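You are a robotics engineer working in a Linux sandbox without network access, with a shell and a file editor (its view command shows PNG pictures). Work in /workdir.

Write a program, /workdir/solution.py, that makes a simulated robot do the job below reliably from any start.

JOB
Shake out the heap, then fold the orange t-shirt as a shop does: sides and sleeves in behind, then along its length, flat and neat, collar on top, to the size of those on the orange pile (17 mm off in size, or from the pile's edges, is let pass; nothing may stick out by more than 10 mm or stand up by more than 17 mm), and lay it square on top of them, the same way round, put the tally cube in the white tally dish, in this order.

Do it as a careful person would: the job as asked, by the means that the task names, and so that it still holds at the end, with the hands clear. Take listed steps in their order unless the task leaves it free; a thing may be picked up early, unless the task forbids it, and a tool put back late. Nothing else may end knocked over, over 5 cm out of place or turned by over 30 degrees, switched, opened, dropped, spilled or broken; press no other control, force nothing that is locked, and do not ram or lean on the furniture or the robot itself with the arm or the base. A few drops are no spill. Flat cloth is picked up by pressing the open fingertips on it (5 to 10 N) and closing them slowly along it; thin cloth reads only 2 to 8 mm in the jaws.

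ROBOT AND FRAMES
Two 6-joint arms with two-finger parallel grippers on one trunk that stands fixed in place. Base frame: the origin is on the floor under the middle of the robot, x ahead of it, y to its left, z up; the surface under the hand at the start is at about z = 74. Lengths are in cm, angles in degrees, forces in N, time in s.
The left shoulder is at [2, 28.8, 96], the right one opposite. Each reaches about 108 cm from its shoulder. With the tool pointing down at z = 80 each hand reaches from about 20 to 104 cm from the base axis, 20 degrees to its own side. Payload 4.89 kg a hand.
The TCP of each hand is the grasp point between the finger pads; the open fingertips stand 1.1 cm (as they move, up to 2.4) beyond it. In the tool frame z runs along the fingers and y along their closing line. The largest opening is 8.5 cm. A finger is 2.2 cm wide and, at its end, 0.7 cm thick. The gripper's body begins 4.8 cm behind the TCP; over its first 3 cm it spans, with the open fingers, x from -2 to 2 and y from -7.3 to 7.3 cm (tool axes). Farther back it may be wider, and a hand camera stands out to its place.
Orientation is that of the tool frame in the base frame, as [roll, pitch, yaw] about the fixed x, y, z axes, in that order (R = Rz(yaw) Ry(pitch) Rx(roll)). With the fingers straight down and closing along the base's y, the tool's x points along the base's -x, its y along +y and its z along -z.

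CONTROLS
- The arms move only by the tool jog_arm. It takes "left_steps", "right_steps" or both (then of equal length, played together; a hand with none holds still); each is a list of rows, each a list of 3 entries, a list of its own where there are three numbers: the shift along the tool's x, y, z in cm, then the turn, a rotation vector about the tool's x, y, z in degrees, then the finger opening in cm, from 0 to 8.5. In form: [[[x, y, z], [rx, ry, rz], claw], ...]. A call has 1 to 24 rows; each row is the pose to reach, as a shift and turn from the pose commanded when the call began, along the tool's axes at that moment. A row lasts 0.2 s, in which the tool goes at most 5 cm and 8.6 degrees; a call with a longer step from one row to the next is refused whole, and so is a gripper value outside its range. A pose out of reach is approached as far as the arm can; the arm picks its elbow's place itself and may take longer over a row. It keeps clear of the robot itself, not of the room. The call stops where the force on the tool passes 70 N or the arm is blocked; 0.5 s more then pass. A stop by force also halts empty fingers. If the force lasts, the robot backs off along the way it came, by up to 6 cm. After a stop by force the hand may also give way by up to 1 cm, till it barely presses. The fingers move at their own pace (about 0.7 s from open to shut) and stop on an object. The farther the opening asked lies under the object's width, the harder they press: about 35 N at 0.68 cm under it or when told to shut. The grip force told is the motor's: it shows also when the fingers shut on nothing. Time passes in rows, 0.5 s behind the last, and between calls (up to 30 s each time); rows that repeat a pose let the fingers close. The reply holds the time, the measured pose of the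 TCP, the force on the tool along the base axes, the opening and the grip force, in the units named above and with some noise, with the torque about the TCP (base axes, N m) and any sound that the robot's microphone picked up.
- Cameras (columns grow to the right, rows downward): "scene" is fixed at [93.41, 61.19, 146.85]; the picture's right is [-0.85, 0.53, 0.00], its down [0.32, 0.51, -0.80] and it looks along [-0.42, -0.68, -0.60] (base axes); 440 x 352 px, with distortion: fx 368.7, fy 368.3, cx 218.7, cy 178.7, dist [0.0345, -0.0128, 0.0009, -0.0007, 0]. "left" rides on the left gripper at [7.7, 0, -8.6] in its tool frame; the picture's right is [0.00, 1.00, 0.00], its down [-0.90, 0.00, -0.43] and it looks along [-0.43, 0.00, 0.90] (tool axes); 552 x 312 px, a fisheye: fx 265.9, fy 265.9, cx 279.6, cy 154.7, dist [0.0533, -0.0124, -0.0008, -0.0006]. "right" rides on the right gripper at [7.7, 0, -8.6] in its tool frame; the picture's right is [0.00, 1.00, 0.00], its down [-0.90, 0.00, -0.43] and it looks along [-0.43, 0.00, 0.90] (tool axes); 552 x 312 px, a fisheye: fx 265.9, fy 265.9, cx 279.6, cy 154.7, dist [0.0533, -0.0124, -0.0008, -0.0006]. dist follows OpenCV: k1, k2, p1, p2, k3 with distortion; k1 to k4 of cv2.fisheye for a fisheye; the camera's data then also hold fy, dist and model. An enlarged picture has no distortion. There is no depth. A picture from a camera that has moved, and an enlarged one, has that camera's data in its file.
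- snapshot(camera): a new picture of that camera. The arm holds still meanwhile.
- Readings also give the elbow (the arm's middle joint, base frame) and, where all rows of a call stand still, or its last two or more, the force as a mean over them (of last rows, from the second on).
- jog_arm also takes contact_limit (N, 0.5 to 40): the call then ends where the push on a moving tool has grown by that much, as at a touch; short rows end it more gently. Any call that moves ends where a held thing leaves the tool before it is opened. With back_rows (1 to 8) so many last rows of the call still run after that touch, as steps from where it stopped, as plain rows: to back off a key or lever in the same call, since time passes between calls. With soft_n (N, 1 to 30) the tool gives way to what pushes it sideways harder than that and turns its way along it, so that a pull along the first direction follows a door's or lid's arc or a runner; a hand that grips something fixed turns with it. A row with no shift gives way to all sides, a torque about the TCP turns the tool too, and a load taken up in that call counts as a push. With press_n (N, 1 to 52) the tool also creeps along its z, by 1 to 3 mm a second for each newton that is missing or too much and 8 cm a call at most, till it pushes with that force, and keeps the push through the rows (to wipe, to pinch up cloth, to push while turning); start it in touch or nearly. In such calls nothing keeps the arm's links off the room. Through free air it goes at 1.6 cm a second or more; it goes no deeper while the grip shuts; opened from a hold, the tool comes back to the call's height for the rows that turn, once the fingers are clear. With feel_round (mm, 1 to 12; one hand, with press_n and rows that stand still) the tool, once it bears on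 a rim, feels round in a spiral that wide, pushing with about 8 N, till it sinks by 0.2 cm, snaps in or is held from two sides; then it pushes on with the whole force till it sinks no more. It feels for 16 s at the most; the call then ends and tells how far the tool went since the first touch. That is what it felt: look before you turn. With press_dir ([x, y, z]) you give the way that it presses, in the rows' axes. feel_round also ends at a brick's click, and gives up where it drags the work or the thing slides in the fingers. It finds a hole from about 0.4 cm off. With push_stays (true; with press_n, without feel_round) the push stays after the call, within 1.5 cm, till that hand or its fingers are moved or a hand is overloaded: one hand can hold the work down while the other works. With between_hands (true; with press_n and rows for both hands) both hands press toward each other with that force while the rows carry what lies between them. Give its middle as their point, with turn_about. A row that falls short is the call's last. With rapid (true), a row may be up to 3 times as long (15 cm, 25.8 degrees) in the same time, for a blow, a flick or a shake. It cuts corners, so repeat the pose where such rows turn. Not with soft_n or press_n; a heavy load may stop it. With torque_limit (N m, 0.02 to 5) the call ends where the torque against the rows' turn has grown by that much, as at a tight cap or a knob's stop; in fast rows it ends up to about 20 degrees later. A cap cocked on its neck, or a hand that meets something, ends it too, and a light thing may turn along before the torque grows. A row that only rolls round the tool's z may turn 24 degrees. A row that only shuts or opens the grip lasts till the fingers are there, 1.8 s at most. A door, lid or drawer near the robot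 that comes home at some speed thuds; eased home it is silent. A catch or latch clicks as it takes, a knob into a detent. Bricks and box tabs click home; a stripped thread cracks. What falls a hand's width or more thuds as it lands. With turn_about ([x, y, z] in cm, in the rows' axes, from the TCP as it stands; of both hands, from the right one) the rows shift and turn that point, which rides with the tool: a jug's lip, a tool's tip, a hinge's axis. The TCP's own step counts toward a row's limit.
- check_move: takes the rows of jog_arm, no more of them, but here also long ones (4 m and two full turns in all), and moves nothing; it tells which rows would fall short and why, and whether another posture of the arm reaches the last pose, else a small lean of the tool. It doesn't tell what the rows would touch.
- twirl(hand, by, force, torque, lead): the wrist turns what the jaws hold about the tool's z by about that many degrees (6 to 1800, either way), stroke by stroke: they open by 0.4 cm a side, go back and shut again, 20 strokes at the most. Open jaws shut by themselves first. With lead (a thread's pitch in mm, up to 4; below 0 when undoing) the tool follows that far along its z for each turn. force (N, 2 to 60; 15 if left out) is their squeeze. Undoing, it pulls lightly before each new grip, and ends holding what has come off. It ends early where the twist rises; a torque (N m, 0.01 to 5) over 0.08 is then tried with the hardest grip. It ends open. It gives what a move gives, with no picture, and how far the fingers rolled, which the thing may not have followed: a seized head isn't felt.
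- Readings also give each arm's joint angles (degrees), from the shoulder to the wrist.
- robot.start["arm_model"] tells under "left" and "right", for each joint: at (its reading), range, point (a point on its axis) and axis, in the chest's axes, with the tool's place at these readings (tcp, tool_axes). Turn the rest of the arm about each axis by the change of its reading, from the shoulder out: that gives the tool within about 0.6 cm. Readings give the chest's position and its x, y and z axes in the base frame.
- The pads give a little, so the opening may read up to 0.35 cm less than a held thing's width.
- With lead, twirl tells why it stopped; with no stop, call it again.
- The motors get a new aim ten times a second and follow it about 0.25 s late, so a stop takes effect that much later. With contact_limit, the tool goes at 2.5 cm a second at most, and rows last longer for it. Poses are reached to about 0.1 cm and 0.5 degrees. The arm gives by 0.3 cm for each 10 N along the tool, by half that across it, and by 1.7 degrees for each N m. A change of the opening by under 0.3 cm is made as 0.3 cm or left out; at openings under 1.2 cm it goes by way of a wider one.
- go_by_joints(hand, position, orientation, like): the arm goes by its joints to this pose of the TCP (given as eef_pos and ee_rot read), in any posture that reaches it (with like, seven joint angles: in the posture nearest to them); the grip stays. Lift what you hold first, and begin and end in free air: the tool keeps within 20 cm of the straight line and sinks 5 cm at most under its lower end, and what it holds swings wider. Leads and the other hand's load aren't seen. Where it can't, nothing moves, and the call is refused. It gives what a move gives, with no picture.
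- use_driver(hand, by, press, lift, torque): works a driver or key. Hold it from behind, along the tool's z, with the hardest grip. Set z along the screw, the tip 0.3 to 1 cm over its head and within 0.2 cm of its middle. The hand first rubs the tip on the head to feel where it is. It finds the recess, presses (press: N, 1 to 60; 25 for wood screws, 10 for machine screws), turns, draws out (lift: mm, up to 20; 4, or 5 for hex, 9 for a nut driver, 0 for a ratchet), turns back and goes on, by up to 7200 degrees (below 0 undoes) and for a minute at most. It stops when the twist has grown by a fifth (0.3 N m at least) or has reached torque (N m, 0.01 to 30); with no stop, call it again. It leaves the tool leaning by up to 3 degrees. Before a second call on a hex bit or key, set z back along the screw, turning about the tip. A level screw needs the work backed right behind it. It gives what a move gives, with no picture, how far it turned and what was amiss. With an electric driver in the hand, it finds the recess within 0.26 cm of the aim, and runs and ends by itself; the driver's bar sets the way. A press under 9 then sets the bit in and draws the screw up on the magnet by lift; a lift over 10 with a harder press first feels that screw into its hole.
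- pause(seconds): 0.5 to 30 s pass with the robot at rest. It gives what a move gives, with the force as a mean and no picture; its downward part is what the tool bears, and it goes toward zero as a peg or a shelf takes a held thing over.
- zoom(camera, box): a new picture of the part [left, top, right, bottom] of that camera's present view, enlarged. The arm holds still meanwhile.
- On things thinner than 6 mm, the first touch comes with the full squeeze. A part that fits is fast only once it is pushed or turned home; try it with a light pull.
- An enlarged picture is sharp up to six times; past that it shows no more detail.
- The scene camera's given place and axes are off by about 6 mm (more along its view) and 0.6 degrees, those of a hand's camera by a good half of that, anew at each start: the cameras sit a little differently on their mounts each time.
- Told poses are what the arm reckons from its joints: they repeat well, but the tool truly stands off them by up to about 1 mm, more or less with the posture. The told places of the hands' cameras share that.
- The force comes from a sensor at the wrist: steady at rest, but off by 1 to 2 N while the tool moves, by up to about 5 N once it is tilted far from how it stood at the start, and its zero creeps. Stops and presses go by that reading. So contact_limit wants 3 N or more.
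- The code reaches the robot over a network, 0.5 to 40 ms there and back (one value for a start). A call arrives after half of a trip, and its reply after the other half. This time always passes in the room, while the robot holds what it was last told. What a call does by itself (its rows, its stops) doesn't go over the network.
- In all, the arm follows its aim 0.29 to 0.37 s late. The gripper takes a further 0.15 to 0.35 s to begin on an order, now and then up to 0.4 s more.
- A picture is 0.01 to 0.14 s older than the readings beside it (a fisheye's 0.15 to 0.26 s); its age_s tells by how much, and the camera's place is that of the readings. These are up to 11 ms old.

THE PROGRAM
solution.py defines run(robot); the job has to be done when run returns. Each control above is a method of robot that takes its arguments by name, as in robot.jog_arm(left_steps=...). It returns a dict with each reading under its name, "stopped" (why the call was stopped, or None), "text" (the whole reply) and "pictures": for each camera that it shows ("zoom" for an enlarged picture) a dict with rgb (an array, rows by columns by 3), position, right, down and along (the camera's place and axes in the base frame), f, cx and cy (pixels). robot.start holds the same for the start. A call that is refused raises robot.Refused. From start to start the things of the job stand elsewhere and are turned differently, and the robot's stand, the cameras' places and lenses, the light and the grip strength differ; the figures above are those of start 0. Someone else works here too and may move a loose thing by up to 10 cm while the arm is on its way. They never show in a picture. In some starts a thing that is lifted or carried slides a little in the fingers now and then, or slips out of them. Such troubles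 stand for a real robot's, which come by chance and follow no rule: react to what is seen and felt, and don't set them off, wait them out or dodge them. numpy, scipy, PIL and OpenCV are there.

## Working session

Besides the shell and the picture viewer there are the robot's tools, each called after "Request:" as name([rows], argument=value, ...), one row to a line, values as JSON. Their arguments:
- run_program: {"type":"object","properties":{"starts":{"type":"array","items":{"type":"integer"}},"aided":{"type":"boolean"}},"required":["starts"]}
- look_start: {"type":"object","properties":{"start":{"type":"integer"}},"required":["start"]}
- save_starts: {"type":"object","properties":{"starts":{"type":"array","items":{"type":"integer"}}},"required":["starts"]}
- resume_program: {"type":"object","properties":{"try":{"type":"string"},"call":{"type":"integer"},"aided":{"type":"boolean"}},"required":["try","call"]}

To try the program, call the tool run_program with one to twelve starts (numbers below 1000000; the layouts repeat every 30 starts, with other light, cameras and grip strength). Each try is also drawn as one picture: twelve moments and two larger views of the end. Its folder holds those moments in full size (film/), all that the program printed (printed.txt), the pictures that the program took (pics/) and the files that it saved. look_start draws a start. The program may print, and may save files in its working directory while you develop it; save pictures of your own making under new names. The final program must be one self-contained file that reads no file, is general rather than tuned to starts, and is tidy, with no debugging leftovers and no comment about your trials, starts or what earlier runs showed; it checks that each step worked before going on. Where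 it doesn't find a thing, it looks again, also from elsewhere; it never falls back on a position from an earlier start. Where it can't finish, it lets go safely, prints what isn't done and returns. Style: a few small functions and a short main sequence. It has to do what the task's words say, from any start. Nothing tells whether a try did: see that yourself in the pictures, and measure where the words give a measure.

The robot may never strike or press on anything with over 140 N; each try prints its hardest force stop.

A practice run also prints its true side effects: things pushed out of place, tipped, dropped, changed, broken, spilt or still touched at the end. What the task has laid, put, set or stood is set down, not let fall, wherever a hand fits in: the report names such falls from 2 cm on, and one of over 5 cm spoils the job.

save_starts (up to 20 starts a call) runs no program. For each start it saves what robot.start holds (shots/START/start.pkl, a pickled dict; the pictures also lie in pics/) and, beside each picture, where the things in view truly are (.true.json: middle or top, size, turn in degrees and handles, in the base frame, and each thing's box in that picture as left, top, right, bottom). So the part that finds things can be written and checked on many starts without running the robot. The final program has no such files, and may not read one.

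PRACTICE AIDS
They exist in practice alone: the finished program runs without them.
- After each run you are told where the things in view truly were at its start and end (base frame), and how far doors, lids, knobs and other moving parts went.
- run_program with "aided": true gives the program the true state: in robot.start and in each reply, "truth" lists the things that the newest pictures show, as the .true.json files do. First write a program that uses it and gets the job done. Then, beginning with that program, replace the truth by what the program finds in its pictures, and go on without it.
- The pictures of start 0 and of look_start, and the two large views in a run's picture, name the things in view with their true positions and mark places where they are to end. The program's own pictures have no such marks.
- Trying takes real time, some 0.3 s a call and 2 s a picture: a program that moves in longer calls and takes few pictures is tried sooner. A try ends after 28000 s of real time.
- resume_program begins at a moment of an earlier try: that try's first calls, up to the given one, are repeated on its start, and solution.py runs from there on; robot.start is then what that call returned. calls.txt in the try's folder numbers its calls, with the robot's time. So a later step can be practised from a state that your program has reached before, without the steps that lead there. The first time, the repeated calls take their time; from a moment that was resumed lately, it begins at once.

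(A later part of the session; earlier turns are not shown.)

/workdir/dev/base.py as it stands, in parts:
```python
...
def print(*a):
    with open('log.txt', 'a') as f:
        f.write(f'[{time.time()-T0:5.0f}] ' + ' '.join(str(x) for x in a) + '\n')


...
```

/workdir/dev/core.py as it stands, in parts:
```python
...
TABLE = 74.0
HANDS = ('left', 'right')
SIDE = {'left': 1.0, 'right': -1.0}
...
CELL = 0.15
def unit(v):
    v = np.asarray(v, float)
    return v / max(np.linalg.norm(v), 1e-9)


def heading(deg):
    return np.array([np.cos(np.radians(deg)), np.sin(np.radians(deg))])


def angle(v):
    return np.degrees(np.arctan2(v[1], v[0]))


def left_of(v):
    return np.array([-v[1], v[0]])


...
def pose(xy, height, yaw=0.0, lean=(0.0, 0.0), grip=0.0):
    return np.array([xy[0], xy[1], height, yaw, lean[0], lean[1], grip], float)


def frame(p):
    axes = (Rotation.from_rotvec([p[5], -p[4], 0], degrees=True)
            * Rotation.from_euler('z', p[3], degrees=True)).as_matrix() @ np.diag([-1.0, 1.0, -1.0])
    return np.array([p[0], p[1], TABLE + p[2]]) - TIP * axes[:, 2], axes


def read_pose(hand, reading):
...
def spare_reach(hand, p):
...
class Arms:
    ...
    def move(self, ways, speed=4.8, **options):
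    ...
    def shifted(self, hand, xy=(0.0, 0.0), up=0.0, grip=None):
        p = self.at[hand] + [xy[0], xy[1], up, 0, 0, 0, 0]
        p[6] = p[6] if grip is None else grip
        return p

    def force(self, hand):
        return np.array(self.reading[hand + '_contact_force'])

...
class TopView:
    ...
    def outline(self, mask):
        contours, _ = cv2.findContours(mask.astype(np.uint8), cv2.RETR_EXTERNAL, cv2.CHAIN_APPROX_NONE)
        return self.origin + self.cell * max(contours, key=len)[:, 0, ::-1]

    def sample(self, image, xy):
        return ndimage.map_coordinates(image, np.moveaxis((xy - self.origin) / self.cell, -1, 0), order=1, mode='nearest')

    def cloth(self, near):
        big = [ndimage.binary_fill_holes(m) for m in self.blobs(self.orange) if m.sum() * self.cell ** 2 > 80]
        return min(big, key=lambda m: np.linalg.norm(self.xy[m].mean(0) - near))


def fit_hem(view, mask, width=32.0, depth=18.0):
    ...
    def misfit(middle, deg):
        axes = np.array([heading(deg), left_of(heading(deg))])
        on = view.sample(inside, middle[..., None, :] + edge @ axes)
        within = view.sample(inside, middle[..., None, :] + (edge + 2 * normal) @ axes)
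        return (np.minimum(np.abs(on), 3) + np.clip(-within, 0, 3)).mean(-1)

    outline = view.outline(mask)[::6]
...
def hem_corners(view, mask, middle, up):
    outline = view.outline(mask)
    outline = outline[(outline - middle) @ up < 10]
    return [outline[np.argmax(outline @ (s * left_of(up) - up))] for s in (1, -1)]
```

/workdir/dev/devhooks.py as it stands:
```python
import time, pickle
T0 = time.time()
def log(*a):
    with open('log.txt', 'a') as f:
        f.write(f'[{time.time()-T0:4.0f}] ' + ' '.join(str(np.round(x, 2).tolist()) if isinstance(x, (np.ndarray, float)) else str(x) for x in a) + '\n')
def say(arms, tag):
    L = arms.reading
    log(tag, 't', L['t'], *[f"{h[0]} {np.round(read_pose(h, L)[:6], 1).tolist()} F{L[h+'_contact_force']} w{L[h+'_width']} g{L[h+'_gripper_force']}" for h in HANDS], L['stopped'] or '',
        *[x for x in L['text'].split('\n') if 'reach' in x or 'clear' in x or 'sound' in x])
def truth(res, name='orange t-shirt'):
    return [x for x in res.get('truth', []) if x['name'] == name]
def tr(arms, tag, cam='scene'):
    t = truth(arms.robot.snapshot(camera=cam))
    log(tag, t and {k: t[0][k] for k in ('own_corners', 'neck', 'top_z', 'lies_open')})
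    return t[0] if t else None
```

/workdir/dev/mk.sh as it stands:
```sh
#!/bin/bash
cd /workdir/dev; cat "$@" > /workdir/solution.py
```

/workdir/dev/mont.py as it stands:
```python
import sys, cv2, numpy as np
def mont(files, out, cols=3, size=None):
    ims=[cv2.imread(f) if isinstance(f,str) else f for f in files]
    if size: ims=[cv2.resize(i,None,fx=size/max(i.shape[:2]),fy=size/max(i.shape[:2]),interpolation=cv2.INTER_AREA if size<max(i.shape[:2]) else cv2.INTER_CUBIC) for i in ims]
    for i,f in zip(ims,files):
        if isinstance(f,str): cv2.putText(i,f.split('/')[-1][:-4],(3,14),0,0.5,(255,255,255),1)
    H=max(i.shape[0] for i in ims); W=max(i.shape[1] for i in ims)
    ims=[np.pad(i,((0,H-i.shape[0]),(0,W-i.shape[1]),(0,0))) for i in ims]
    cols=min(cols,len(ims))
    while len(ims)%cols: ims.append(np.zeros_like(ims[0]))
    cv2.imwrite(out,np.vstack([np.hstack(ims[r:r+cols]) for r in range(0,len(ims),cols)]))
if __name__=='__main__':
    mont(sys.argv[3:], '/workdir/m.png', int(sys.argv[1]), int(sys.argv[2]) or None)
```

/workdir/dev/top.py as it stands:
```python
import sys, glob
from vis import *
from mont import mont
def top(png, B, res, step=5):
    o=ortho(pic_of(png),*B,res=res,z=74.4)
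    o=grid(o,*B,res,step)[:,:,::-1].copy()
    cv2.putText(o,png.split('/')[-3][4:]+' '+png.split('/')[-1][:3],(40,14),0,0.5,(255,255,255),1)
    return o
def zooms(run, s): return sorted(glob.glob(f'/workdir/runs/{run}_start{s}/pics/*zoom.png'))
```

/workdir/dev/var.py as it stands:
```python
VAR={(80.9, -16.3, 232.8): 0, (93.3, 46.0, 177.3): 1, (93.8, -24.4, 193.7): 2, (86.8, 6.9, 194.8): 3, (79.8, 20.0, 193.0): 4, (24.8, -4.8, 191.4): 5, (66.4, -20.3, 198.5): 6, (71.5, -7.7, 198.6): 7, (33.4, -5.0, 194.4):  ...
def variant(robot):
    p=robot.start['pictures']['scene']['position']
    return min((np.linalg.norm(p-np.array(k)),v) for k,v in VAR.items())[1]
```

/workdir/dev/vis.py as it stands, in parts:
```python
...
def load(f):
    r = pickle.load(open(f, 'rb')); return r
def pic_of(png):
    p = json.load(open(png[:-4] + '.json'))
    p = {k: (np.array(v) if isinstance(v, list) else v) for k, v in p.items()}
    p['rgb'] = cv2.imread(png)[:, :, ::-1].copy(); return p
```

View /workdir/m.png

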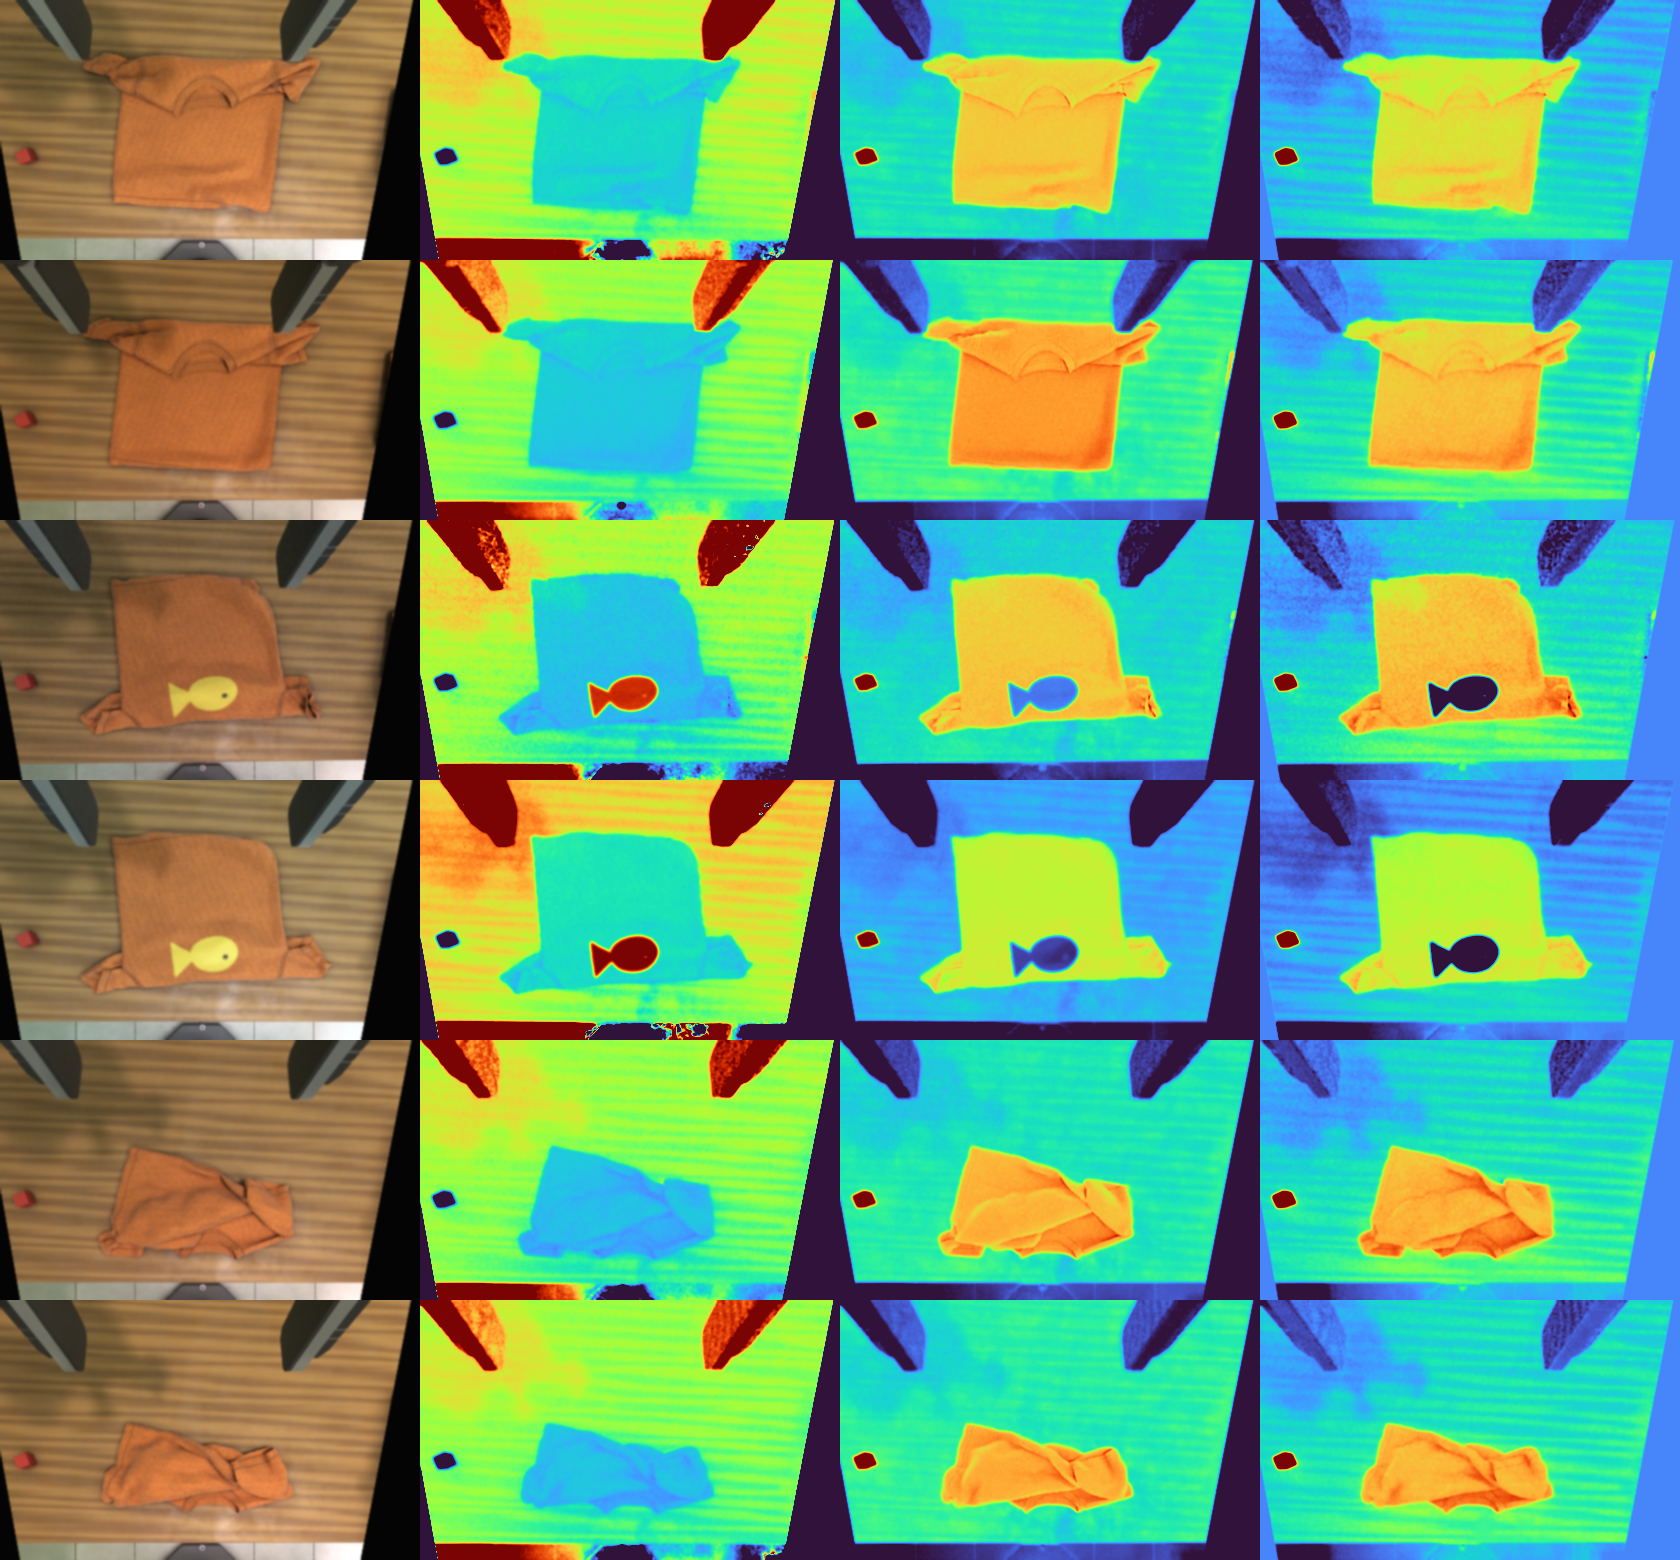

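```bash
cd /workdir/dev && python3 - <<'EOF'
from top import *
from core import *
import time
ims=[]
for s,k in ((12,0),(72,0),(132,0),(312,0),(12,1),(102,1),(132,1),(192,1)):
    p=pic_of(zooms('007',s)[k]); t=time.time()
    v=TopView(p,(66,4),32); m=v.cloth((66,4)); mid,up,f=fit_hem(v,m); cs=hem_corners(v,m,mid,up)
    print(s,mid.round(1),round(angle(up),1),round(f,2),round(m.sum()*CELL**2),np.round(cs,1).tolist(),round(time.time()-t,2))
s=load('../shots/0/start.pkl'); print(read_pose('left',s).round(2), frame(read_pose('left',s))[0])
print(spare_reach('left',pose((57.93,-6.3),127.83-2.3-74)))
print(frame(pose((60,0),0,0,(30,0)))[1][:,2], frame(pose((60,0),0,-90,(0,30)))[1].round(2))
EOF
```

```text
12 [50.6  5.8] -4.3 0.36 1032 [[51.8, 21.4], [49.6, -9.2]] 0.56
72 [79.8  3.9] 178.3 0.52 999 [[79.0, -19.0], [77.9, 27.0]] 0.2
132 [51.6  3.5] 4.3 0.56 1023 [[49.3, 25.4], [53.2, -20.0]] 0.15
312 [66.7  2.3] 164.4 0.9 603 [[62.6, -13.4], [70.8, 17.6]] 0.15
12 [46.2  3.8] -1.3 0.2 1353 [[47.0, 19.7], [46.3, -12.0]] 0.14
102 [44.5  3. ] -1.1 0.42 1348 [[45.7, 20.0], [45.1, -12.7]] 0.14
132 [86.4  4.7] -175.7 0.89 1149 [[87.8, -10.2], [85.2, 18.8]] 0.13
192 [87.9  1.7] -173.8 0.67 1294 [[88.3, -13.2], [86.4, 17.6]] 0.19
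[54.41 13.47 30.66  0.1  -0.1  -0.    8.51] [ 54.41  13.47 106.96]
-0.14653782773325474
[ 0.5        0.        -0.8660254] [[-0.    1.    0.  ]
 [ 0.87  0.    0.5 ]
 [ 0.5   0.   -0.87]]
```

```bash
cd /workdir/dev && python3 - <<'EOF'
s=open('core.py').read()
s=s.replace("""        return (np.minimum(np.abs(on), 3) + np.clip(-within, 0, 3)).mean(-1)
""","""        beyond = view.sample(inside, middle[..., None, :] + (edge - 3 * normal) @ axes)
        return (np.minimum(np.abs(on), 3) + np.clip(-within, 0, 3) + 2 * np.clip(beyond + 0.5, 0, 3)).mean(-1)
""")
open('core.py','w').write(s)
EOF
cat > acts.py <<'EOF'
def within_reach(hand, p, spare=2.5):
    out = unit(p[:2] - [6.0, 42.0 * SIDE[hand]])
    for extra in range(0, 70, 3):
        q = p.copy()
        q[4:6] += extra * out
        if spare_reach(hand, q) > spare:
            break
    return q


def photo(arms, hand, centre, half):
    tcp, axes = frame(read_pose(hand, arms.reading))
    corners = [np.append(centre + half * np.array(c), TABLE) for c in ((1, 0), (0, 1), (-1, 0), (0, -1))]
    local = (np.array(corners) - tcp) @ axes - [7.7, 0.0, -8.6]
    x, y, z = local[:, 1], local @ [-0.9026, 0, -0.4305], local @ [-0.4305, 0, 0.9026]
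    u, v = x / z, y / z
    mid, span = np.array([u.max() + u.min(), v.max() + v.min()]) / 2, max(np.ptp(u), np.ptp(v)) / 2
    return arms.robot.zoom(camera=hand, box=[100, 0, 460, 110])['pictures']['zoom']


def look(arms, centre, hand='left', other=None):
    ways = {hand: [arms.shifted(hand, up=max(0, 10 - arms.at[hand][2])), within_reach(hand, pose(centre + [6, 0], 36, 0, grip=8.5))]}
    o = 'right' if hand == 'left' else 'left'
    ways[o] = [arms.shifted(o, up=max(0, 10 - arms.at[o][2])), pose((max(35, centre[0] - 10), centre[1] + 42 * SIDE[o]), 25, arms.at[o][3], grip=4)]
    arms.move(ways)
    return TopView(photo(arms, hand, centre, 32), centre, 34)


def pinch(arms, spots, press=6.0, height=0.0, mode='plain'):
    def at(p, h):
        return np.append(np.append(p[:2], h + 1.1 * np.sin(np.radians(np.linalg.norm(p[4:6])))), p[3:])
    arms.move({h: [at(p, max(8, min(14, arms.at[h][2]))), at(p, 2.5)] for h, p in spots.items()})
    idle = {h: arms.force(h)[2] for h in spots}
    arms.move({h: at(p, height) for h, p in spots.items()}, speed=1.5); say(arms, 'down')
    if mode == 'press':
        arms.move({h: [arms.shifted(h), arms.shifted(h, grip=0.0)] for h in spots}, press_n=press + 1)
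    else:
        fix = {h: np.clip(0.04 * (arms.force(h)[2] - idle[h] - press), -0.25, 0.6) if press else 0.0 for h in spots}
        arms.move({h: [arms.shifted(h, up=fix[h]), arms.shifted(h, up=fix[h] + 0.05, grip=0.0)] for h in spots})
    say(arms, 'shut')


def pair(centre, height, span, deg=0.0, lean=0.0, grip=0.0):
    return {h: within_reach(h, pose(centre + SIDE[h] * span / 2 * left_of(heading(deg)), height, deg - 90 * SIDE[h], lean * heading(deg), grip)) for h in HANDS}


def both(*pairs):
    return {h: [p[h] for p in pairs] for h in pairs[0]}


def let_go(arms, hands, away):
    arms.move({h: [arms.shifted(h, up=0.3, grip=3.0), arms.shifted(h, 2.5 * away, 2.0, 3.0), arms.shifted(h, 4 * away, 7.0, 3.0)] for h in hands})

EOF
cat > e4.py <<'EOF'
def V(*a): return np.array(a, float)
def tauten(arms, centre, height, span, lean, most):
    for k in range(most):
        pull = (arms.force('right')[1] - arms.force('left')[1]) / 2
        if pull > 2.5: break
        span += 1.0
        arms.move(pair(centre, height, span, 0, lean))
    say(arms, f'taut {span}')
    return span - (0.5 if pull > 2.5 else 0)
def run(robot):
    arms = Arms(robot)
    v = variant(robot); log('variant', v)
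    sh = truth(robot.start)[0]
    c = np.array(sh['centre'])[:2]; oc = np.array(sh['own_corners'])[:, :2]
    a = angle(oc[0] - c) - 6
    Z = np.array([heading(a), left_of(heading(a))]).T
    mode = 'press' if v % 2 else 'plain'
    pinch(arms, dict(left=pose(oc[2] + Z @ V(1.0, -0.2), 0, a - 37, grip=3.5), right=pose(oc[3] + Z @ V(0.5, -1.2), 0, a, grip=3.5)), mode=mode)
    y = 4; s1 = v % 3; s2 = v // 3
    x0 = (44, 36, 48)[s1]
    P = lambda x, h, d, lean=0: pair(V(x, y), h, d, 0, lean)
    arms.move(both({h: arms.shifted(h, up=8) for h in HANDS}, P(56, 30, 28), P(x0, 37, 42))); say(arms, 'up')
    d = tauten(arms, V(x0, y), 37, 42, 0, 4)
    arms.move(both(P(x0, 28 if s1 == 1 else 33, d - 1), P(x0, 40, d - 1), P(x0, 28 if s1 == 1 else 33, d - 1), P(x0, 40, d - 1), P(x0, 35, d), P(x0, 35, d)), speed=14, rapid=True)
    tr(arms, 'shaken')
    if s1 == 0: arms.move(both(P(x0 + 2, 32, d), P(x0 + 18, 25, d), P(x0 + 40, 3, d, -20), P(x0 + 42, 1.2, d, -20)), speed=4)
    if s1 == 1: arms.move(both(P(x0, 24, d), P(x0 + 24, 22, d), P(x0 + 44, 3, d, -20), P(x0 + 46, 1.2, d, -20)), speed=4)
    if s1 == 2: arms.move(both(P(x0 + 32, 3, d, -20), P(x0 + 40, 1.2, d, -20)), speed=4)
    say(arms, 'laid')
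    let_go(arms, HANDS, V(1, 0))
    view = look(arms, V(68, y)); tr(arms, 'one', 'left')
    m = view.cloth(V(68, y)); mid, up, fit = fit_hem(view, m); cl, cr = hem_corners(view, m, mid, up)
    log('hem', mid, angle(up), fit, cl, cr)
    deg = angle(cl - cr) - 90; u = heading(deg); n = left_of(u)
    if s2 == 3:
        o = view.outline(m); top = np.percentile((o - mid) @ up, 85)
        base = mid + up * (top - 7.0)
        spots = {h: pose(base + SIDE[h] * 12.5 * n, 0, deg - 90 * SIDE[h], grip=3.5) for h in HANDS}
        pinch(arms, spots, press=0, height=(0.35, 0.55, 0.75)[s1])
        d = 25
        arms.move(both(P(74, 14, d), P(40, 44, d), P(37, 33, d), P(37, 33, d))); tr(arms, 'hang')
        arms.move(both(P(57, 31, d), P(85, 3, d, -20), P(88, 1.2, d, -20)), speed=4); say(arms, 'laid')
        let_go(arms, HANDS, V(1, 0))
    else:
        spots = dict(left=pose(cl + 1.2 * u - 1.6 * n, 0, deg - 90, grip=3.5), right=pose(cr + 1.2 * u + 1.6 * n, 0, deg + 90, grip=3.5))
        pinch(arms, spots, mode=mode)
        d = np.linalg.norm(spots['left'][:2] - spots['right'][:2]) + 0.2
        if s2 == 0:
            arms.move(both(P(62, 12, d), P(96, 45, d, 45), P(96, 45, d, 45))); say(arms, 'up'); tr(arms, 'hang')
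            arms.move(both(P(94, 42, d, 45), P(80, 35, d, 35), P(49, 3, d, 25), P(47, 1.2, d, 25)), speed=4)
        if s2 == 1:
            arms.move(both(P(62, 12, d), P(96, 45, d, 45), P(96, 45, d, 45))); say(arms, 'up'); tr(arms, 'hang')
            arms.move(both(P(56, 3, d, 25), P(47, 1.2, d, 25)), speed=4)
        if s2 == 2:
            arms.move(both(P(55, 12, d), P(52, 46, d, 20), P(52, 46, d, 20))); say(arms, 'up'); tr(arms, 'hang')
            arms.move(both(P(64, 44, d, 25), P(78, 46, d, 30), P(88, 48, d, 35), P(88, 46, d, 35), P(78, 36, d, 35), P(68, 25, d, 30), P(59, 14, d, 25), P(53, 6, d, 25), P(49, 2.5, d, 25), P(47, 1.2, d, 25)), speed=14.9, rapid=True)
        say(arms, 'laid')
        let_go(arms, HANDS, V(-1, 0))
    view = look(arms, V(68, y)); tr(arms, 'two', 'left'); say(arms, 'end')
EOF
cat > mock.py <<'EOF'
import sys, pickle, runpy, numpy as np, json
from scipy.spatial.transform import Rotation as Rot
from vis import pic_of
class Refused(Exception): pass
class Mock:
    Refused = Refused
    def __init__(s, start, pics):
        s.start = pickle.load(open(f'/workdir/shots/{start}/start.pkl', 'rb'))
        s.start['truth'] = json.load(open(f'/workdir/shots/{start}/pics/000_scene.true.json'))['things']
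        s.state = dict(s.start); s.pics = list(pics); s.t = 0
    def jog_arm(s, **k):
        n = 0
        for h in ('left', 'right'):
            rows = k.get(h + '_steps')
            if not rows: continue
            assert len(rows) <= 24; n = len(rows)
            p = np.array(s.state[h + '_eef_pos']); R = Rot.from_euler('xyz', s.state[h + '_ee_rot'], degrees=True)
            a, A = np.zeros(3), Rot.identity(); f = 3 if k.get('rapid') else 1
            for sh, rv, w in rows:
                B = Rot.from_rotvec(rv, degrees=True)
                assert np.linalg.norm(np.array(sh) - a) <= 5 * f, (sh, a)
                d = (A.inv() * B).as_rotvec(degrees=True)
                assert np.linalg.norm(d) <= 8.6 * f, d
                assert 0 <= w <= 8.55
                a, A = np.array(sh), B
            s.state[h + '_eef_pos'] = (p + R.apply(a)).tolist(); s.state[h + '_ee_rot'] = (R * A).as_euler('xyz', degrees=True).tolist(); s.state[h + '_width'] = max(w, 0.3)
        s.t += 0.2 * n + 0.5; s.state['t'] = round(s.t, 1); s.state['text'] = ''
        return dict(s.state)
    def snapshot(s, camera): return dict(s.start)
    def zoom(s, camera, box):
        return dict(pictures=dict(zoom=pic_of(s.pics.pop(0) if len(s.pics) > 1 else s.pics[0])))
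EOF
./mk.sh core.py devhooks.py acts.py var.py e4.py; python3 - <<'EOF'
from mock import *
import glob,os
for s in (12,42,72,102,192,312):
    runpy.run_path('/workdir/solution.py')['run'](Mock(s,sorted(glob.glob('/workdir/runs/007_start72/pics/*zoom.png'))))
print(open('log.txt').read()[-1500:]); os.remove('log.txt')
EOF
```

```text
g0.2 
[   0] shaken {'own_corners': [[68.9, 5.2, 74.1], [61.6, 6.1, 74.1], [58.7, 17.4, 74.1], [64.6, -2.1, 74.1]], 'neck': [53.5, 10.9, 74.5], 'top_z': 85.1, 'lies_open': 0.21}
[   0] laid t 18.2 l [82.0, 27.0, 1.2, -90.0, -20.0, -0.0] F[0.0, 0.0, 0.0] w0.3 g0.0 r [82.0, -19.0, 1.2, 90.0, -20.0, 0.0] F[0.0, 0.0, 0.0] w0.3 g0.2 
[   0] one {'own_corners': [[68.9, 5.2, 74.1], [61.6, 6.1, 74.1], [58.7, 17.4, 74.1], [64.6, -2.1, 74.1]], 'neck': [53.5, 10.9, 74.5], 'top_z': 85.1, 'lies_open': 0.21}
[   0] hem [50.85, 4.94] -1.97 0.58 [51.85, 21.15] [52.45, -10.2]
[   0] down t 27.2 l [72.5, 16.7, 0.5, -88.9, -0.0, 0.0] F[0.0, 0.0, 0.0] w3.5 g0.0 r [73.0, -8.3, 0.6, 91.1, -0.0, 0.0] F[0.0, 0.0, 0.0] w3.5 g0.2 
[   0] shut t 28.1 l [72.5, 16.7, 0.6, -88.9, -0.0, 0.0] F[0.0, 0.0, 0.0] w0.3 g0.0 r [73.0, -8.3, 0.6, 91.1, -0.0, 0.0] F[0.0, 0.0, 0.0] w0.3 g0.2 
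[   0] hang {'own_corners': [[68.9, 5.2, 74.1], [61.6, 6.1, 74.1], [58.7, 17.4, 74.1], [64.6, -2.1, 74.1]], 'neck': [53.5, 10.9, 74.5], 'top_z': 85.1, 'lies_open': 0.21}
[   0] laid t 36.1 l [88.0, 16.5, 1.2, -90.0, -8.5, -3.6] F[0.0, 0.0, 0.0] w0.3 g0.0 r [88.0, -8.5, 1.2, 90.0, -3.3, 6.8] F[0.0, 0.0, 0.0] w0.3 g0.2 
[   0] two {'own_corners': [[68.9, 5.2, 74.1], [61.6, 6.1, 74.1], [58.7, 17.4, 74.1], [64.6, -2.1, 74.1]], 'neck': [53.5, 10.9, 74.5], 'top_z': 85.1, 'lies_open': 0.21}
[   0] end t 40.7 l [74.0, 4.0, 36.0, 0.0, -0.0, 0.0] F[0.0, 0.0, 0.0] w8.5 g0.0 r [58.0, -38.0, 25.0, 90.0, 0.0, 0.0] F[0.0, 0.0, 0.0] w4.0 g0.2 
```

Request:
run_program(starts=[12,42,72,102,132,162,192,222,252,282,312,342], aided=true)

```text
start 12: the program ran to its end; ended at 44 s after 25 calls; force stops 0; side effects: none; picture: runs/008_start12/film.png
truly, at the start (base frame, cm): orange t-shirt middle [61.1, 6.7, 77.2], its own corners (two of the hem, then the upper outer ends) [[68.9, 5.2, 74.1], [61.6, 6.1, 74.1], [58.7, 17.4, 74.1], [64.6, -2.1, 74.1]], the middle of its top edge [53.5, 10.9, 74.5], 21% lying open; tally cube middle [60.4, 38.4, 75.2], turned 113.0 degrees; white tally dish top [88.5, -58.4, 74.3], turned 16.0 degrees; folded orange t-shirt middle [62.8, -41.7, 77.1], turned -98.0 degrees; folded orange t-shirt middle [63.8, -42.0, 75.0], turned -101.0 degrees
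truly, at the end (base frame, cm): orange t-shirt middle [77.4, 3.8, 74.7], its own corners (two of the hem, then the upper outer ends) [[56.4, -9.3, 74.9], [59.7, 21.3, 74.2], [85.1, 25.9, 75.1], [86.0, -17.8, 74.1]], the middle of its top edge [79.5, 3.1, 74.7], 71% lying open; tally cube middle [60.4, 38.4, 75.2], turned 113.0 degrees; white tally dish top [88.5, -58.4, 74.3], turned 16.0 degrees; folded orange t-shirt middle [62.8, -41.7, 77.1], turned -98.0 degrees; folded orange t-shirt middle [63.8, -42.0, 75.0], turned -101.0 degrees; white tally dish middle [88.5, -58.4, 75.7], turned 16.0 degrees

start 42: the program crashed; ended at 35 s after 20 calls; force stops 0; side effects: child tee is still touched; picture: runs/008_start42/film.png
truly, at the start (base frame, cm): orange t-shirt middle [61.1, 6.7, 77.2], its own corners (two of the hem, then the upper outer ends) [[68.9, 5.2, 74.1], [61.6, 6.2, 74.1], [58.7, 17.5, 74.1], [64.6, -2.1, 74.1]], the middle of its top edge [53.5, 10.9, 74.5], 21% lying open; tally cube middle [60.4, 38.4, 75.2], turned 113.0 degrees; white tally dish top [88.5, -58.3, 74.3], turned 16.0 degrees; folded orange t-shirt middle [62.8, -41.6, 77.1], turned -98.0 degrees; folded orange t-shirt middle [63.8, -42.0, 75.0], turned -101.0 degrees
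truly, at the end (base frame, cm): orange t-shirt middle [73.0, 5.8, 74.7], its own corners (two of the hem, then the upper outer ends) [[52.7, -8.6, 74.9], [55.1, 18.9, 74.4], [80.1, 28.2, 74.7], [81.4, -17.1, 74.3]], the middle of its top edge [75.0, 5.5, 74.6], 68% lying open; tally cube middle [60.4, 38.4, 75.2], turned 113.0 degrees; white tally dish top [88.5, -58.3, 74.3], turned 16.0 degrees
Traceback (most recent call last):
  File "solution.py", line 311, in run
    arms.move(both(P(62, 12, d), P(96, 45, d, 45), P(96, 45, d, 45))); say(arms, 'up'); tr(arms, 'hang')
    ~~~~~~~~~^^^^^^^^^^^^^^^^^^^^^^^^^^^^^^^^^^^^^^^^^^^^^^^^^^^^^^^^
  File "solution.py", line 103, in move
    self.reading = self.robot.jog_arm(**steps, **options)
                   ~~~~~~~~~~~~~~~~~~^^^^^^^^^^^^^^^^^^^^
Refused: row 1 steps farther than a row can; nothing moved

start 72: the program crashed; ended at 25 s after 17 calls; force stops 0; side effects: none; picture: runs/008_start72/film.png
truly, at the start (base frame, cm): orange t-shirt middle [61.1, 6.7, 77.2], its own corners (two of the hem, then the upper outer ends) [[68.9, 5.2, 74.1], [61.6, 6.2, 74.1], [58.7, 17.5, 74.1], [64.6, -2.1, 74.1]], the middle of its top edge [53.5, 10.9, 74.5], 21% lying open; tally cube middle [60.4, 38.4, 75.2], turned 113.0 degrees; white tally dish top [88.5, -58.3, 74.3], turned 16.0 degrees; folded orange t-shirt middle [62.8, -41.6, 77.1], turned -98.0 degrees; folded orange t-shirt middle [63.8, -42.0, 75.0], turned -101.0 degrees
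truly, at the end (base frame, cm): orange t-shirt middle [79.3, 5.2, 74.7], its own corners (two of the hem, then the upper outer ends) [[59.2, -9.2, 75.1], [60.8, 21.9, 74.2], [86.6, 27.9, 74.8], [87.5, -16.9, 74.1]], the middle of its top edge [81.3, 4.8, 74.8], 70% lying open; tally cube middle [60.4, 38.4, 75.2], turned 113.0 degrees; white tally dish top [88.5, -58.3, 74.3], turned 16.0 degrees; folded orange t-shirt middle [63.8, -42.0, 75.0], turned -101.0 degrees; folded orange t-shirt middle [62.8, -41.6, 77.1], turned -98.0 degrees
Traceback (most recent call last):
  File "solution.py", line 308, in run
    pinch(arms, spots, mode=mode)
    ~~~~~^^^^^^^^^^^^^^^^^^^^^^^^
  File "solution.py", line 237, in pinch
    arms.move({h: [at(p, max(8, min(14, arms.at[h][2]))), at(p, 2.5)] for h, p in spots.items()})
    ~~~~~~~~~^^^^^^^^^^^^^^^^^^^^^^^^^^^^^^^^^^^^^^^^^^^^^^^^^^^^^^^^^^^^^^^^^^^^^^^^^^^^^^^^^^^^
  File "solution.py", line 103, in move
    self.reading = self.robot.jog_arm(**steps, **options)
                   ~~~~~~~~~~~~~~~~~~^^^^^^^^^^^^^^^^^^^^
Refused: row 1 steps farther than a row can; nothing moved

start 102: the program ran to its end; ended at 41 s after 25 calls; force stops 0; side effects: none; picture: runs/008_start102/film.png
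truly, at the start (base frame, cm): orange t-shirt middle [61.1, 6.7, 77.2], its own corners (two of the hem, then the upper outer ends) [[68.9, 5.2, 74.1], [61.6, 6.1, 74.1], [58.7, 17.4, 74.1], [64.6, -2.1, 74.1]], the middle of its top edge [53.5, 10.9, 74.5], 21% lying open; tally cube middle [60.4, 38.4, 75.2], turned 113.0 degrees; white tally dish top [88.5, -58.4, 74.3], turned 16.0 degrees; folded orange t-shirt middle [62.8, -41.7, 77.1], turned -98.0 degrees; folded orange t-shirt middle [63.8, -42.0, 75.0], turned -101.0 degrees
truly, at the end (base frame, cm): orange t-shirt middle [77.0, 5.4, 74.8], its own corners (two of the hem, then the upper outer ends) [[57.0, -9.3, 75.0], [58.5, 21.0, 74.2], [85.7, 28.4, 75.2], [84.6, -16.7, 74.1]], the middle of its top edge [79.2, 5.4, 74.8], 69% lying open; tally cube middle [60.4, 38.4, 75.2], turned 113.0 degrees; white tally dish top [88.5, -58.4, 74.3], turned 16.0 degrees; folded orange t-shirt middle [62.8, -41.7, 77.1], turned -98.0 degrees; folded orange t-shirt middle [63.8, -42.0, 75.0], turned -101.0 degrees; white tally dish middle [88.5, -58.4, 75.7], turned 16.0 degrees

start 132: the program ran to its end; ended at 49 s after 25 calls; force stops 0; side effects: none; picture: runs/008_start132/film.png
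truly, at the start (base frame, cm): orange t-shirt middle [61.1, 6.7, 77.2], its own corners (two of the hem, then the upper outer ends) [[68.9, 5.2, 74.1], [61.6, 6.1, 74.1], [58.7, 17.4, 74.1], [64.6, -2.1, 74.1]], the middle of its top edge [53.5, 10.9, 74.5], 21% lying open; tally cube middle [60.4, 38.4, 75.2], turned 113.0 degrees; white tally dish top [88.5, -58.4, 74.3], turned 16.0 degrees; folded orange t-shirt middle [62.8, -41.7, 77.1], turned -98.0 degrees; folded orange t-shirt middle [63.8, -42.0, 75.0], turned -101.0 degrees
truly, at the end (base frame, cm): orange t-shirt middle [66.4, 5.1, 74.7], its own corners (two of the hem, then the upper outer ends) [[74.1, -19.9, 74.6], [46.2, -8.8, 74.1], [46.2, 17.9, 76.0], [91.9, 8.2, 74.8]], the middle of its top edge [70.7, 11.6, 75.0], 79% lying open; tally cube middle [60.4, 38.4, 75.2], turned 113.0 degrees; white tally dish top [88.5, -58.4, 74.3], turned 16.0 degrees; folded orange t-shirt middle [62.8, -41.7, 77.1], turned -98.0 degrees; folded orange t-shirt middle [63.8, -42.0, 75.0], turned -101.0 degrees; white tally dish middle [88.5, -58.4, 75.7], turned 16.0 degrees

start 162: the program ran to its end; ended at 43 s after 25 calls; force stops 0; side effects: none; picture: runs/008_start162/film.png
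truly, at the start (base frame, cm): orange t-shirt middle [61.1, 6.7, 77.2], its own corners (two of the hem, then the upper outer ends) [[68.9, 5.2, 74.1], [61.6, 6.2, 74.1], [58.7, 17.5, 74.1], [64.6, -2.1, 74.1]], the middle of its top edge [53.5, 10.9, 74.5], 21% lying open; tally cube middle [60.4, 38.4, 75.2], turned 113.0 degrees; white tally dish top [88.5, -58.3, 74.3], turned 16.0 degrees; folded orange t-shirt middle [62.8, -41.6, 77.1], turned -98.0 degrees; folded orange t-shirt middle [63.8, -42.0, 75.0], turned -101.0 degrees
truly, at the end (base frame, cm): orange t-shirt middle [79.5, 3.1, 74.7], its own corners (two of the hem, then the upper outer ends) [[58.0, -9.4, 75.1], [62.4, 21.8, 74.2], [87.2, 24.9, 75.0], [87.8, -18.4, 74.1]], the middle of its top edge [81.4, 2.2, 74.6], 72% lying open; tally cube middle [60.4, 38.4, 75.2], turned 113.0 degrees; white tally dish top [88.5, -58.3, 74.3], turned 16.0 degrees; folded orange t-shirt middle [62.8, -41.6, 77.1], turned -98.0 degrees; folded orange t-shirt middle [63.8, -42.0, 75.0], turned -101.0 degrees; white tally dish middle [88.5, -58.3, 75.7], turned 16.0 degrees

start 192: the program ran to its end; ended at 43 s after 25 calls; force stops 0; side effects: none; picture: runs/008_start192/film.png
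truly, at the start (base frame, cm): orange t-shirt middle [61.1, 6.7, 77.2], its own corners (two of the hem, then the upper outer ends) [[68.9, 5.2, 74.1], [61.6, 6.2, 74.1], [58.7, 17.5, 74.1], [64.6, -2.1, 74.1]], the middle of its top edge [53.5, 10.9, 74.5], 21% lying open; tally cube middle [60.4, 38.4, 75.2], turned 113.0 degrees; white tally dish top [88.5, -58.3, 74.3], turned 16.0 degrees; folded orange t-shirt middle [62.8, -41.6, 77.1], turned -98.0 degrees; folded orange t-shirt middle [63.8, -42.0, 75.0], turned -101.0 degrees; white tally dish middle [88.5, -58.3, 75.7], turned 16.0 degrees
truly, at the end (base frame, cm): orange t-shirt middle [77.2, 5.0, 74.7], its own corners (two of the hem, then the upper outer ends) [[57.1, -9.3, 75.1], [58.8, 21.0, 74.2], [83.9, 28.0, 75.6], [84.6, -18.4, 74.3]], the middle of its top edge [79.3, 4.8, 74.6], 72% lying open; tally cube middle [60.4, 38.4, 75.2], turned 113.0 degrees; white tally dish top [88.5, -58.3, 74.3], turned 16.0 degrees; folded orange t-shirt middle [62.8, -41.6, 77.1], turned -98.0 degrees; folded orange t-shirt middle [63.8, -42.0, 75.0], turned -101.0 degrees; white tally dish middle [88.5, -58.3, 75.7], turned 16.0 degrees

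start 222: the program ran to its end; ended at 46 s after 25 calls; force stops 0; side effects: none; picture: runs/008_start222/film.png
truly, at the start (base frame, cm): orange t-shirt middle [61.1, 6.7, 77.2], its own corners (two of the hem, then the upper outer ends) [[68.9, 5.2, 74.1], [61.6, 6.1, 74.1], [58.7, 17.4, 74.1], [64.6, -2.1, 74.1]], the middle of its top edge [53.5, 10.9, 74.5], 21% lying open; tally cube middle [60.4, 38.4, 75.2], turned 113.0 degrees; white tally dish top [88.5, -58.4, 74.3], turned 16.0 degrees; folded orange t-shirt middle [62.8, -41.7, 77.1], turned -98.0 degrees; folded orange t-shirt middle [63.8, -42.0, 75.0], turned -101.0 degrees
truly, at the end (base frame, cm): orange t-shirt middle [65.5, 4.9, 74.6], its own corners (two of the hem, then the upper outer ends) [[68.5, -17.0, 74.2], [46.1, -9.9, 74.2], [46.1, 17.3, 76.3], [91.5, 7.5, 75.5]], the middle of its top edge [70.1, 12.6, 74.7], 79% lying open; tally cube middle [60.4, 38.4, 75.2], turned 113.0 degrees; white tally dish top [88.5, -58.4, 74.3], turned 16.0 degrees; folded orange t-shirt middle [62.8, -41.7, 77.1], turned -98.0 degrees; folded orange t-shirt middle [63.8, -42.0, 75.0], turned -101.0 degrees; white tally dish middle [88.5, -58.4, 75.7], turned 16.0 degrees

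start 252: the program ran to its end; ended at 41 s after 25 calls; force stops 0; side effects: none; picture: runs/008_start252/film.png
truly, at the start (base frame, cm): orange t-shirt middle [61.1, 6.7, 77.2], its own corners (two of the hem, then the upper outer ends) [[68.9, 5.2, 74.1], [61.6, 6.1, 74.1], [58.7, 17.4, 74.1], [64.6, -2.1, 74.1]], the middle of its top edge [53.5, 10.9, 74.5], 21% lying open; tally cube middle [60.4, 38.4, 75.2], turned 113.0 degrees; white tally dish top [88.5, -58.4, 74.3], turned 16.0 degrees; folded orange t-shirt middle [62.8, -41.7, 77.1], turned -98.0 degrees; folded orange t-shirt middle [63.8, -42.0, 75.0], turned -101.0 degrees
truly, at the end (base frame, cm): orange t-shirt middle [79.1, 4.7, 74.7], its own corners (two of the hem, then the upper outer ends) [[58.7, -9.2, 75.0], [61.2, 21.8, 74.2], [86.8, 27.1, 74.8], [87.6, -17.0, 74.1]], the middle of its top edge [81.4, 4.5, 74.7], 69% lying open; tally cube middle [60.4, 38.4, 75.2], turned 113.0 degrees; white tally dish top [88.5, -58.4, 74.3], turned 16.0 degrees; folded orange t-shirt middle [62.8, -41.7, 77.1], turned -98.0 degrees; folded orange t-shirt middle [63.8, -42.0, 75.0], turned -101.0 degrees; white tally dish middle [88.5, -58.4, 75.7], turned 16.0 degrees

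start 282: the program ran to its end; ended at 43 s after 26 calls; force stops 0; side effects: none; picture: runs/008_start282/film.png
truly, at the start (base frame, cm): orange t-shirt middle [61.1, 6.7, 77.2], its own corners (two of the hem, then the upper outer ends) [[68.9, 5.2, 74.1], [61.6, 6.1, 74.1], [58.7, 17.4, 74.1], [64.6, -2.1, 74.1]], the middle of its top edge [53.5, 10.9, 74.5], 21% lying open; tally cube middle [60.4, 38.4, 75.2], turned 113.0 degrees; white tally dish top [88.5, -58.4, 74.3], turned 16.0 degrees; folded orange t-shirt middle [62.8, -41.7, 77.1], turned -98.0 degrees; folded orange t-shirt middle [63.8, -42.0, 75.0], turned -101.0 degrees
truly, at the end (base frame, cm): orange t-shirt middle [68.0, 17.4, 75.5], its own corners (two of the hem, then the upper outer ends) [[46.8, 16.0, 75.4], [58.0, 27.9, 74.8], [76.2, 14.1, 77.7], [59.7, 22.0, 74.1]], the middle of its top edge [76.8, 8.8, 74.2], 38% lying open; tally cube middle [60.4, 38.4, 75.2], turned 113.0 degrees; white tally dish top [88.5, -58.4, 74.3], turned 16.0 degrees; folded orange t-shirt middle [63.8, -42.0, 75.0], turned -101.0 degrees; folded orange t-shirt middle [62.8, -41.7, 77.1], turned -98.0 degrees

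start 312: the program ran to its end; ended at 48 s after 26 calls; force stops 0; side effects: none; picture: runs/008_start312/film.png
truly, at the start (base frame, cm): orange t-shirt middle [61.1, 6.7, 77.2], its own corners (two of the hem, then the upper outer ends) [[68.9, 5.2, 74.1], [61.6, 6.1, 74.1], [58.7, 17.4, 74.1], [64.6, -2.1, 74.1]], the middle of its top edge [53.5, 10.9, 74.5], 21% lying open; tally cube middle [60.4, 38.4, 75.2], turned 113.0 degrees; white tally dish top [88.5, -58.4, 74.3], turned 16.0 degrees; folded orange t-shirt middle [62.8, -41.7, 77.1], turned -98.0 degrees; folded orange t-shirt middle [63.8, -42.0, 75.0], turned -101.0 degrees
truly, at the end (base frame, cm): orange t-shirt middle [70.7, 18.5, 75.3], its own corners (two of the hem, then the upper outer ends) [[47.9, 10.4, 74.3], [56.0, 23.3, 74.2], [75.3, 21.9, 76.9], [62.8, 18.3, 74.8]], the middle of its top edge [80.2, 13.4, 74.2], 38% lying open; white tally dish top [88.5, -58.4, 74.3], turned 16.0 degrees; folded orange t-shirt middle [63.8, -42.0, 75.0], turned -101.0 degrees; folded orange t-shirt middle [62.8, -41.7, 77.1], turned -98.0 degrees

start 342: the program crashed; ended at 31 s after 20 calls; force stops 0; side effects: child tee is still touched; picture: runs/008_start342/film.png
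truly, at the start (base frame, cm): orange t-shirt middle [61.1, 6.7, 77.2], its own corners (two of the hem, then the upper outer ends) [[68.9, 5.2, 74.1], [61.6, 6.1, 74.1], [58.7, 17.4, 74.1], [64.6, -2.1, 74.1]], the middle of its top edge [53.5, 10.9, 74.5], 21% lying open; tally cube middle [60.4, 38.4, 75.2], turned 113.0 degrees; white tally dish top [88.5, -58.4, 74.3], turned 16.0 degrees; folded orange t-shirt middle [62.8, -41.7, 77.1], turned -98.0 degrees; folded orange t-shirt middle [63.8, -42.0, 75.0], turned -101.0 degrees
truly, at the end (base frame, cm): orange t-shirt middle [81.4, 3.7, 74.9], its own corners (two of the hem, then the upper outer ends) [[60.7, -9.2, 75.1], [64.8, 21.9, 74.2], [87.2, 24.3, 74.8], [89.7, -18.9, 74.3]], the middle of its top edge [82.7, 3.2, 74.6], 67% lying open; tally cube middle [60.4, 38.4, 75.2], turned 113.0 degrees; white tally dish top [88.5, -58.4, 74.3], turned 16.0 degrees
Traceback (most recent call last):
  File "solution.py", line 303, in run
    arms.move(both(P(74, 14, d), P(40, 44, d), P(37, 33, d), P(37, 33, d))); tr(arms, 'hang')
    ~~~~~~~~~^^^^^^^^^^^^^^^^^^^^^^^^^^^^^^^^^^^^^^^^^^^^^^^^^^^^^^^^^^^^^^
  File "solution.py", line 103, in move
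    self.reading = self.robot.jog_arm(**steps, **options)
                   ~~~~~~~~~~~~~~~~~~^^^^^^^^^^^^^^^^^^^^
Refused: row 1 steps farther than a row can; nothing moved
```

```bash
cd /workdir/dev; python3 - <<'EOF'
from top import *
B=(40,98,-26,34)
S=[12,42,72,102,132,162,192,222,252,282,312,342]
run=sorted(glob.glob('/workdir/runs/*_start342'))[-1].split('/')[-1][:3]; print(run)
ims=[top(zooms(run,s)[k],B,0.19,10) for k in (0,-1) for s in S]
mont(ims,'/workdir/m.png',6)
EOF
```

```text
008
```

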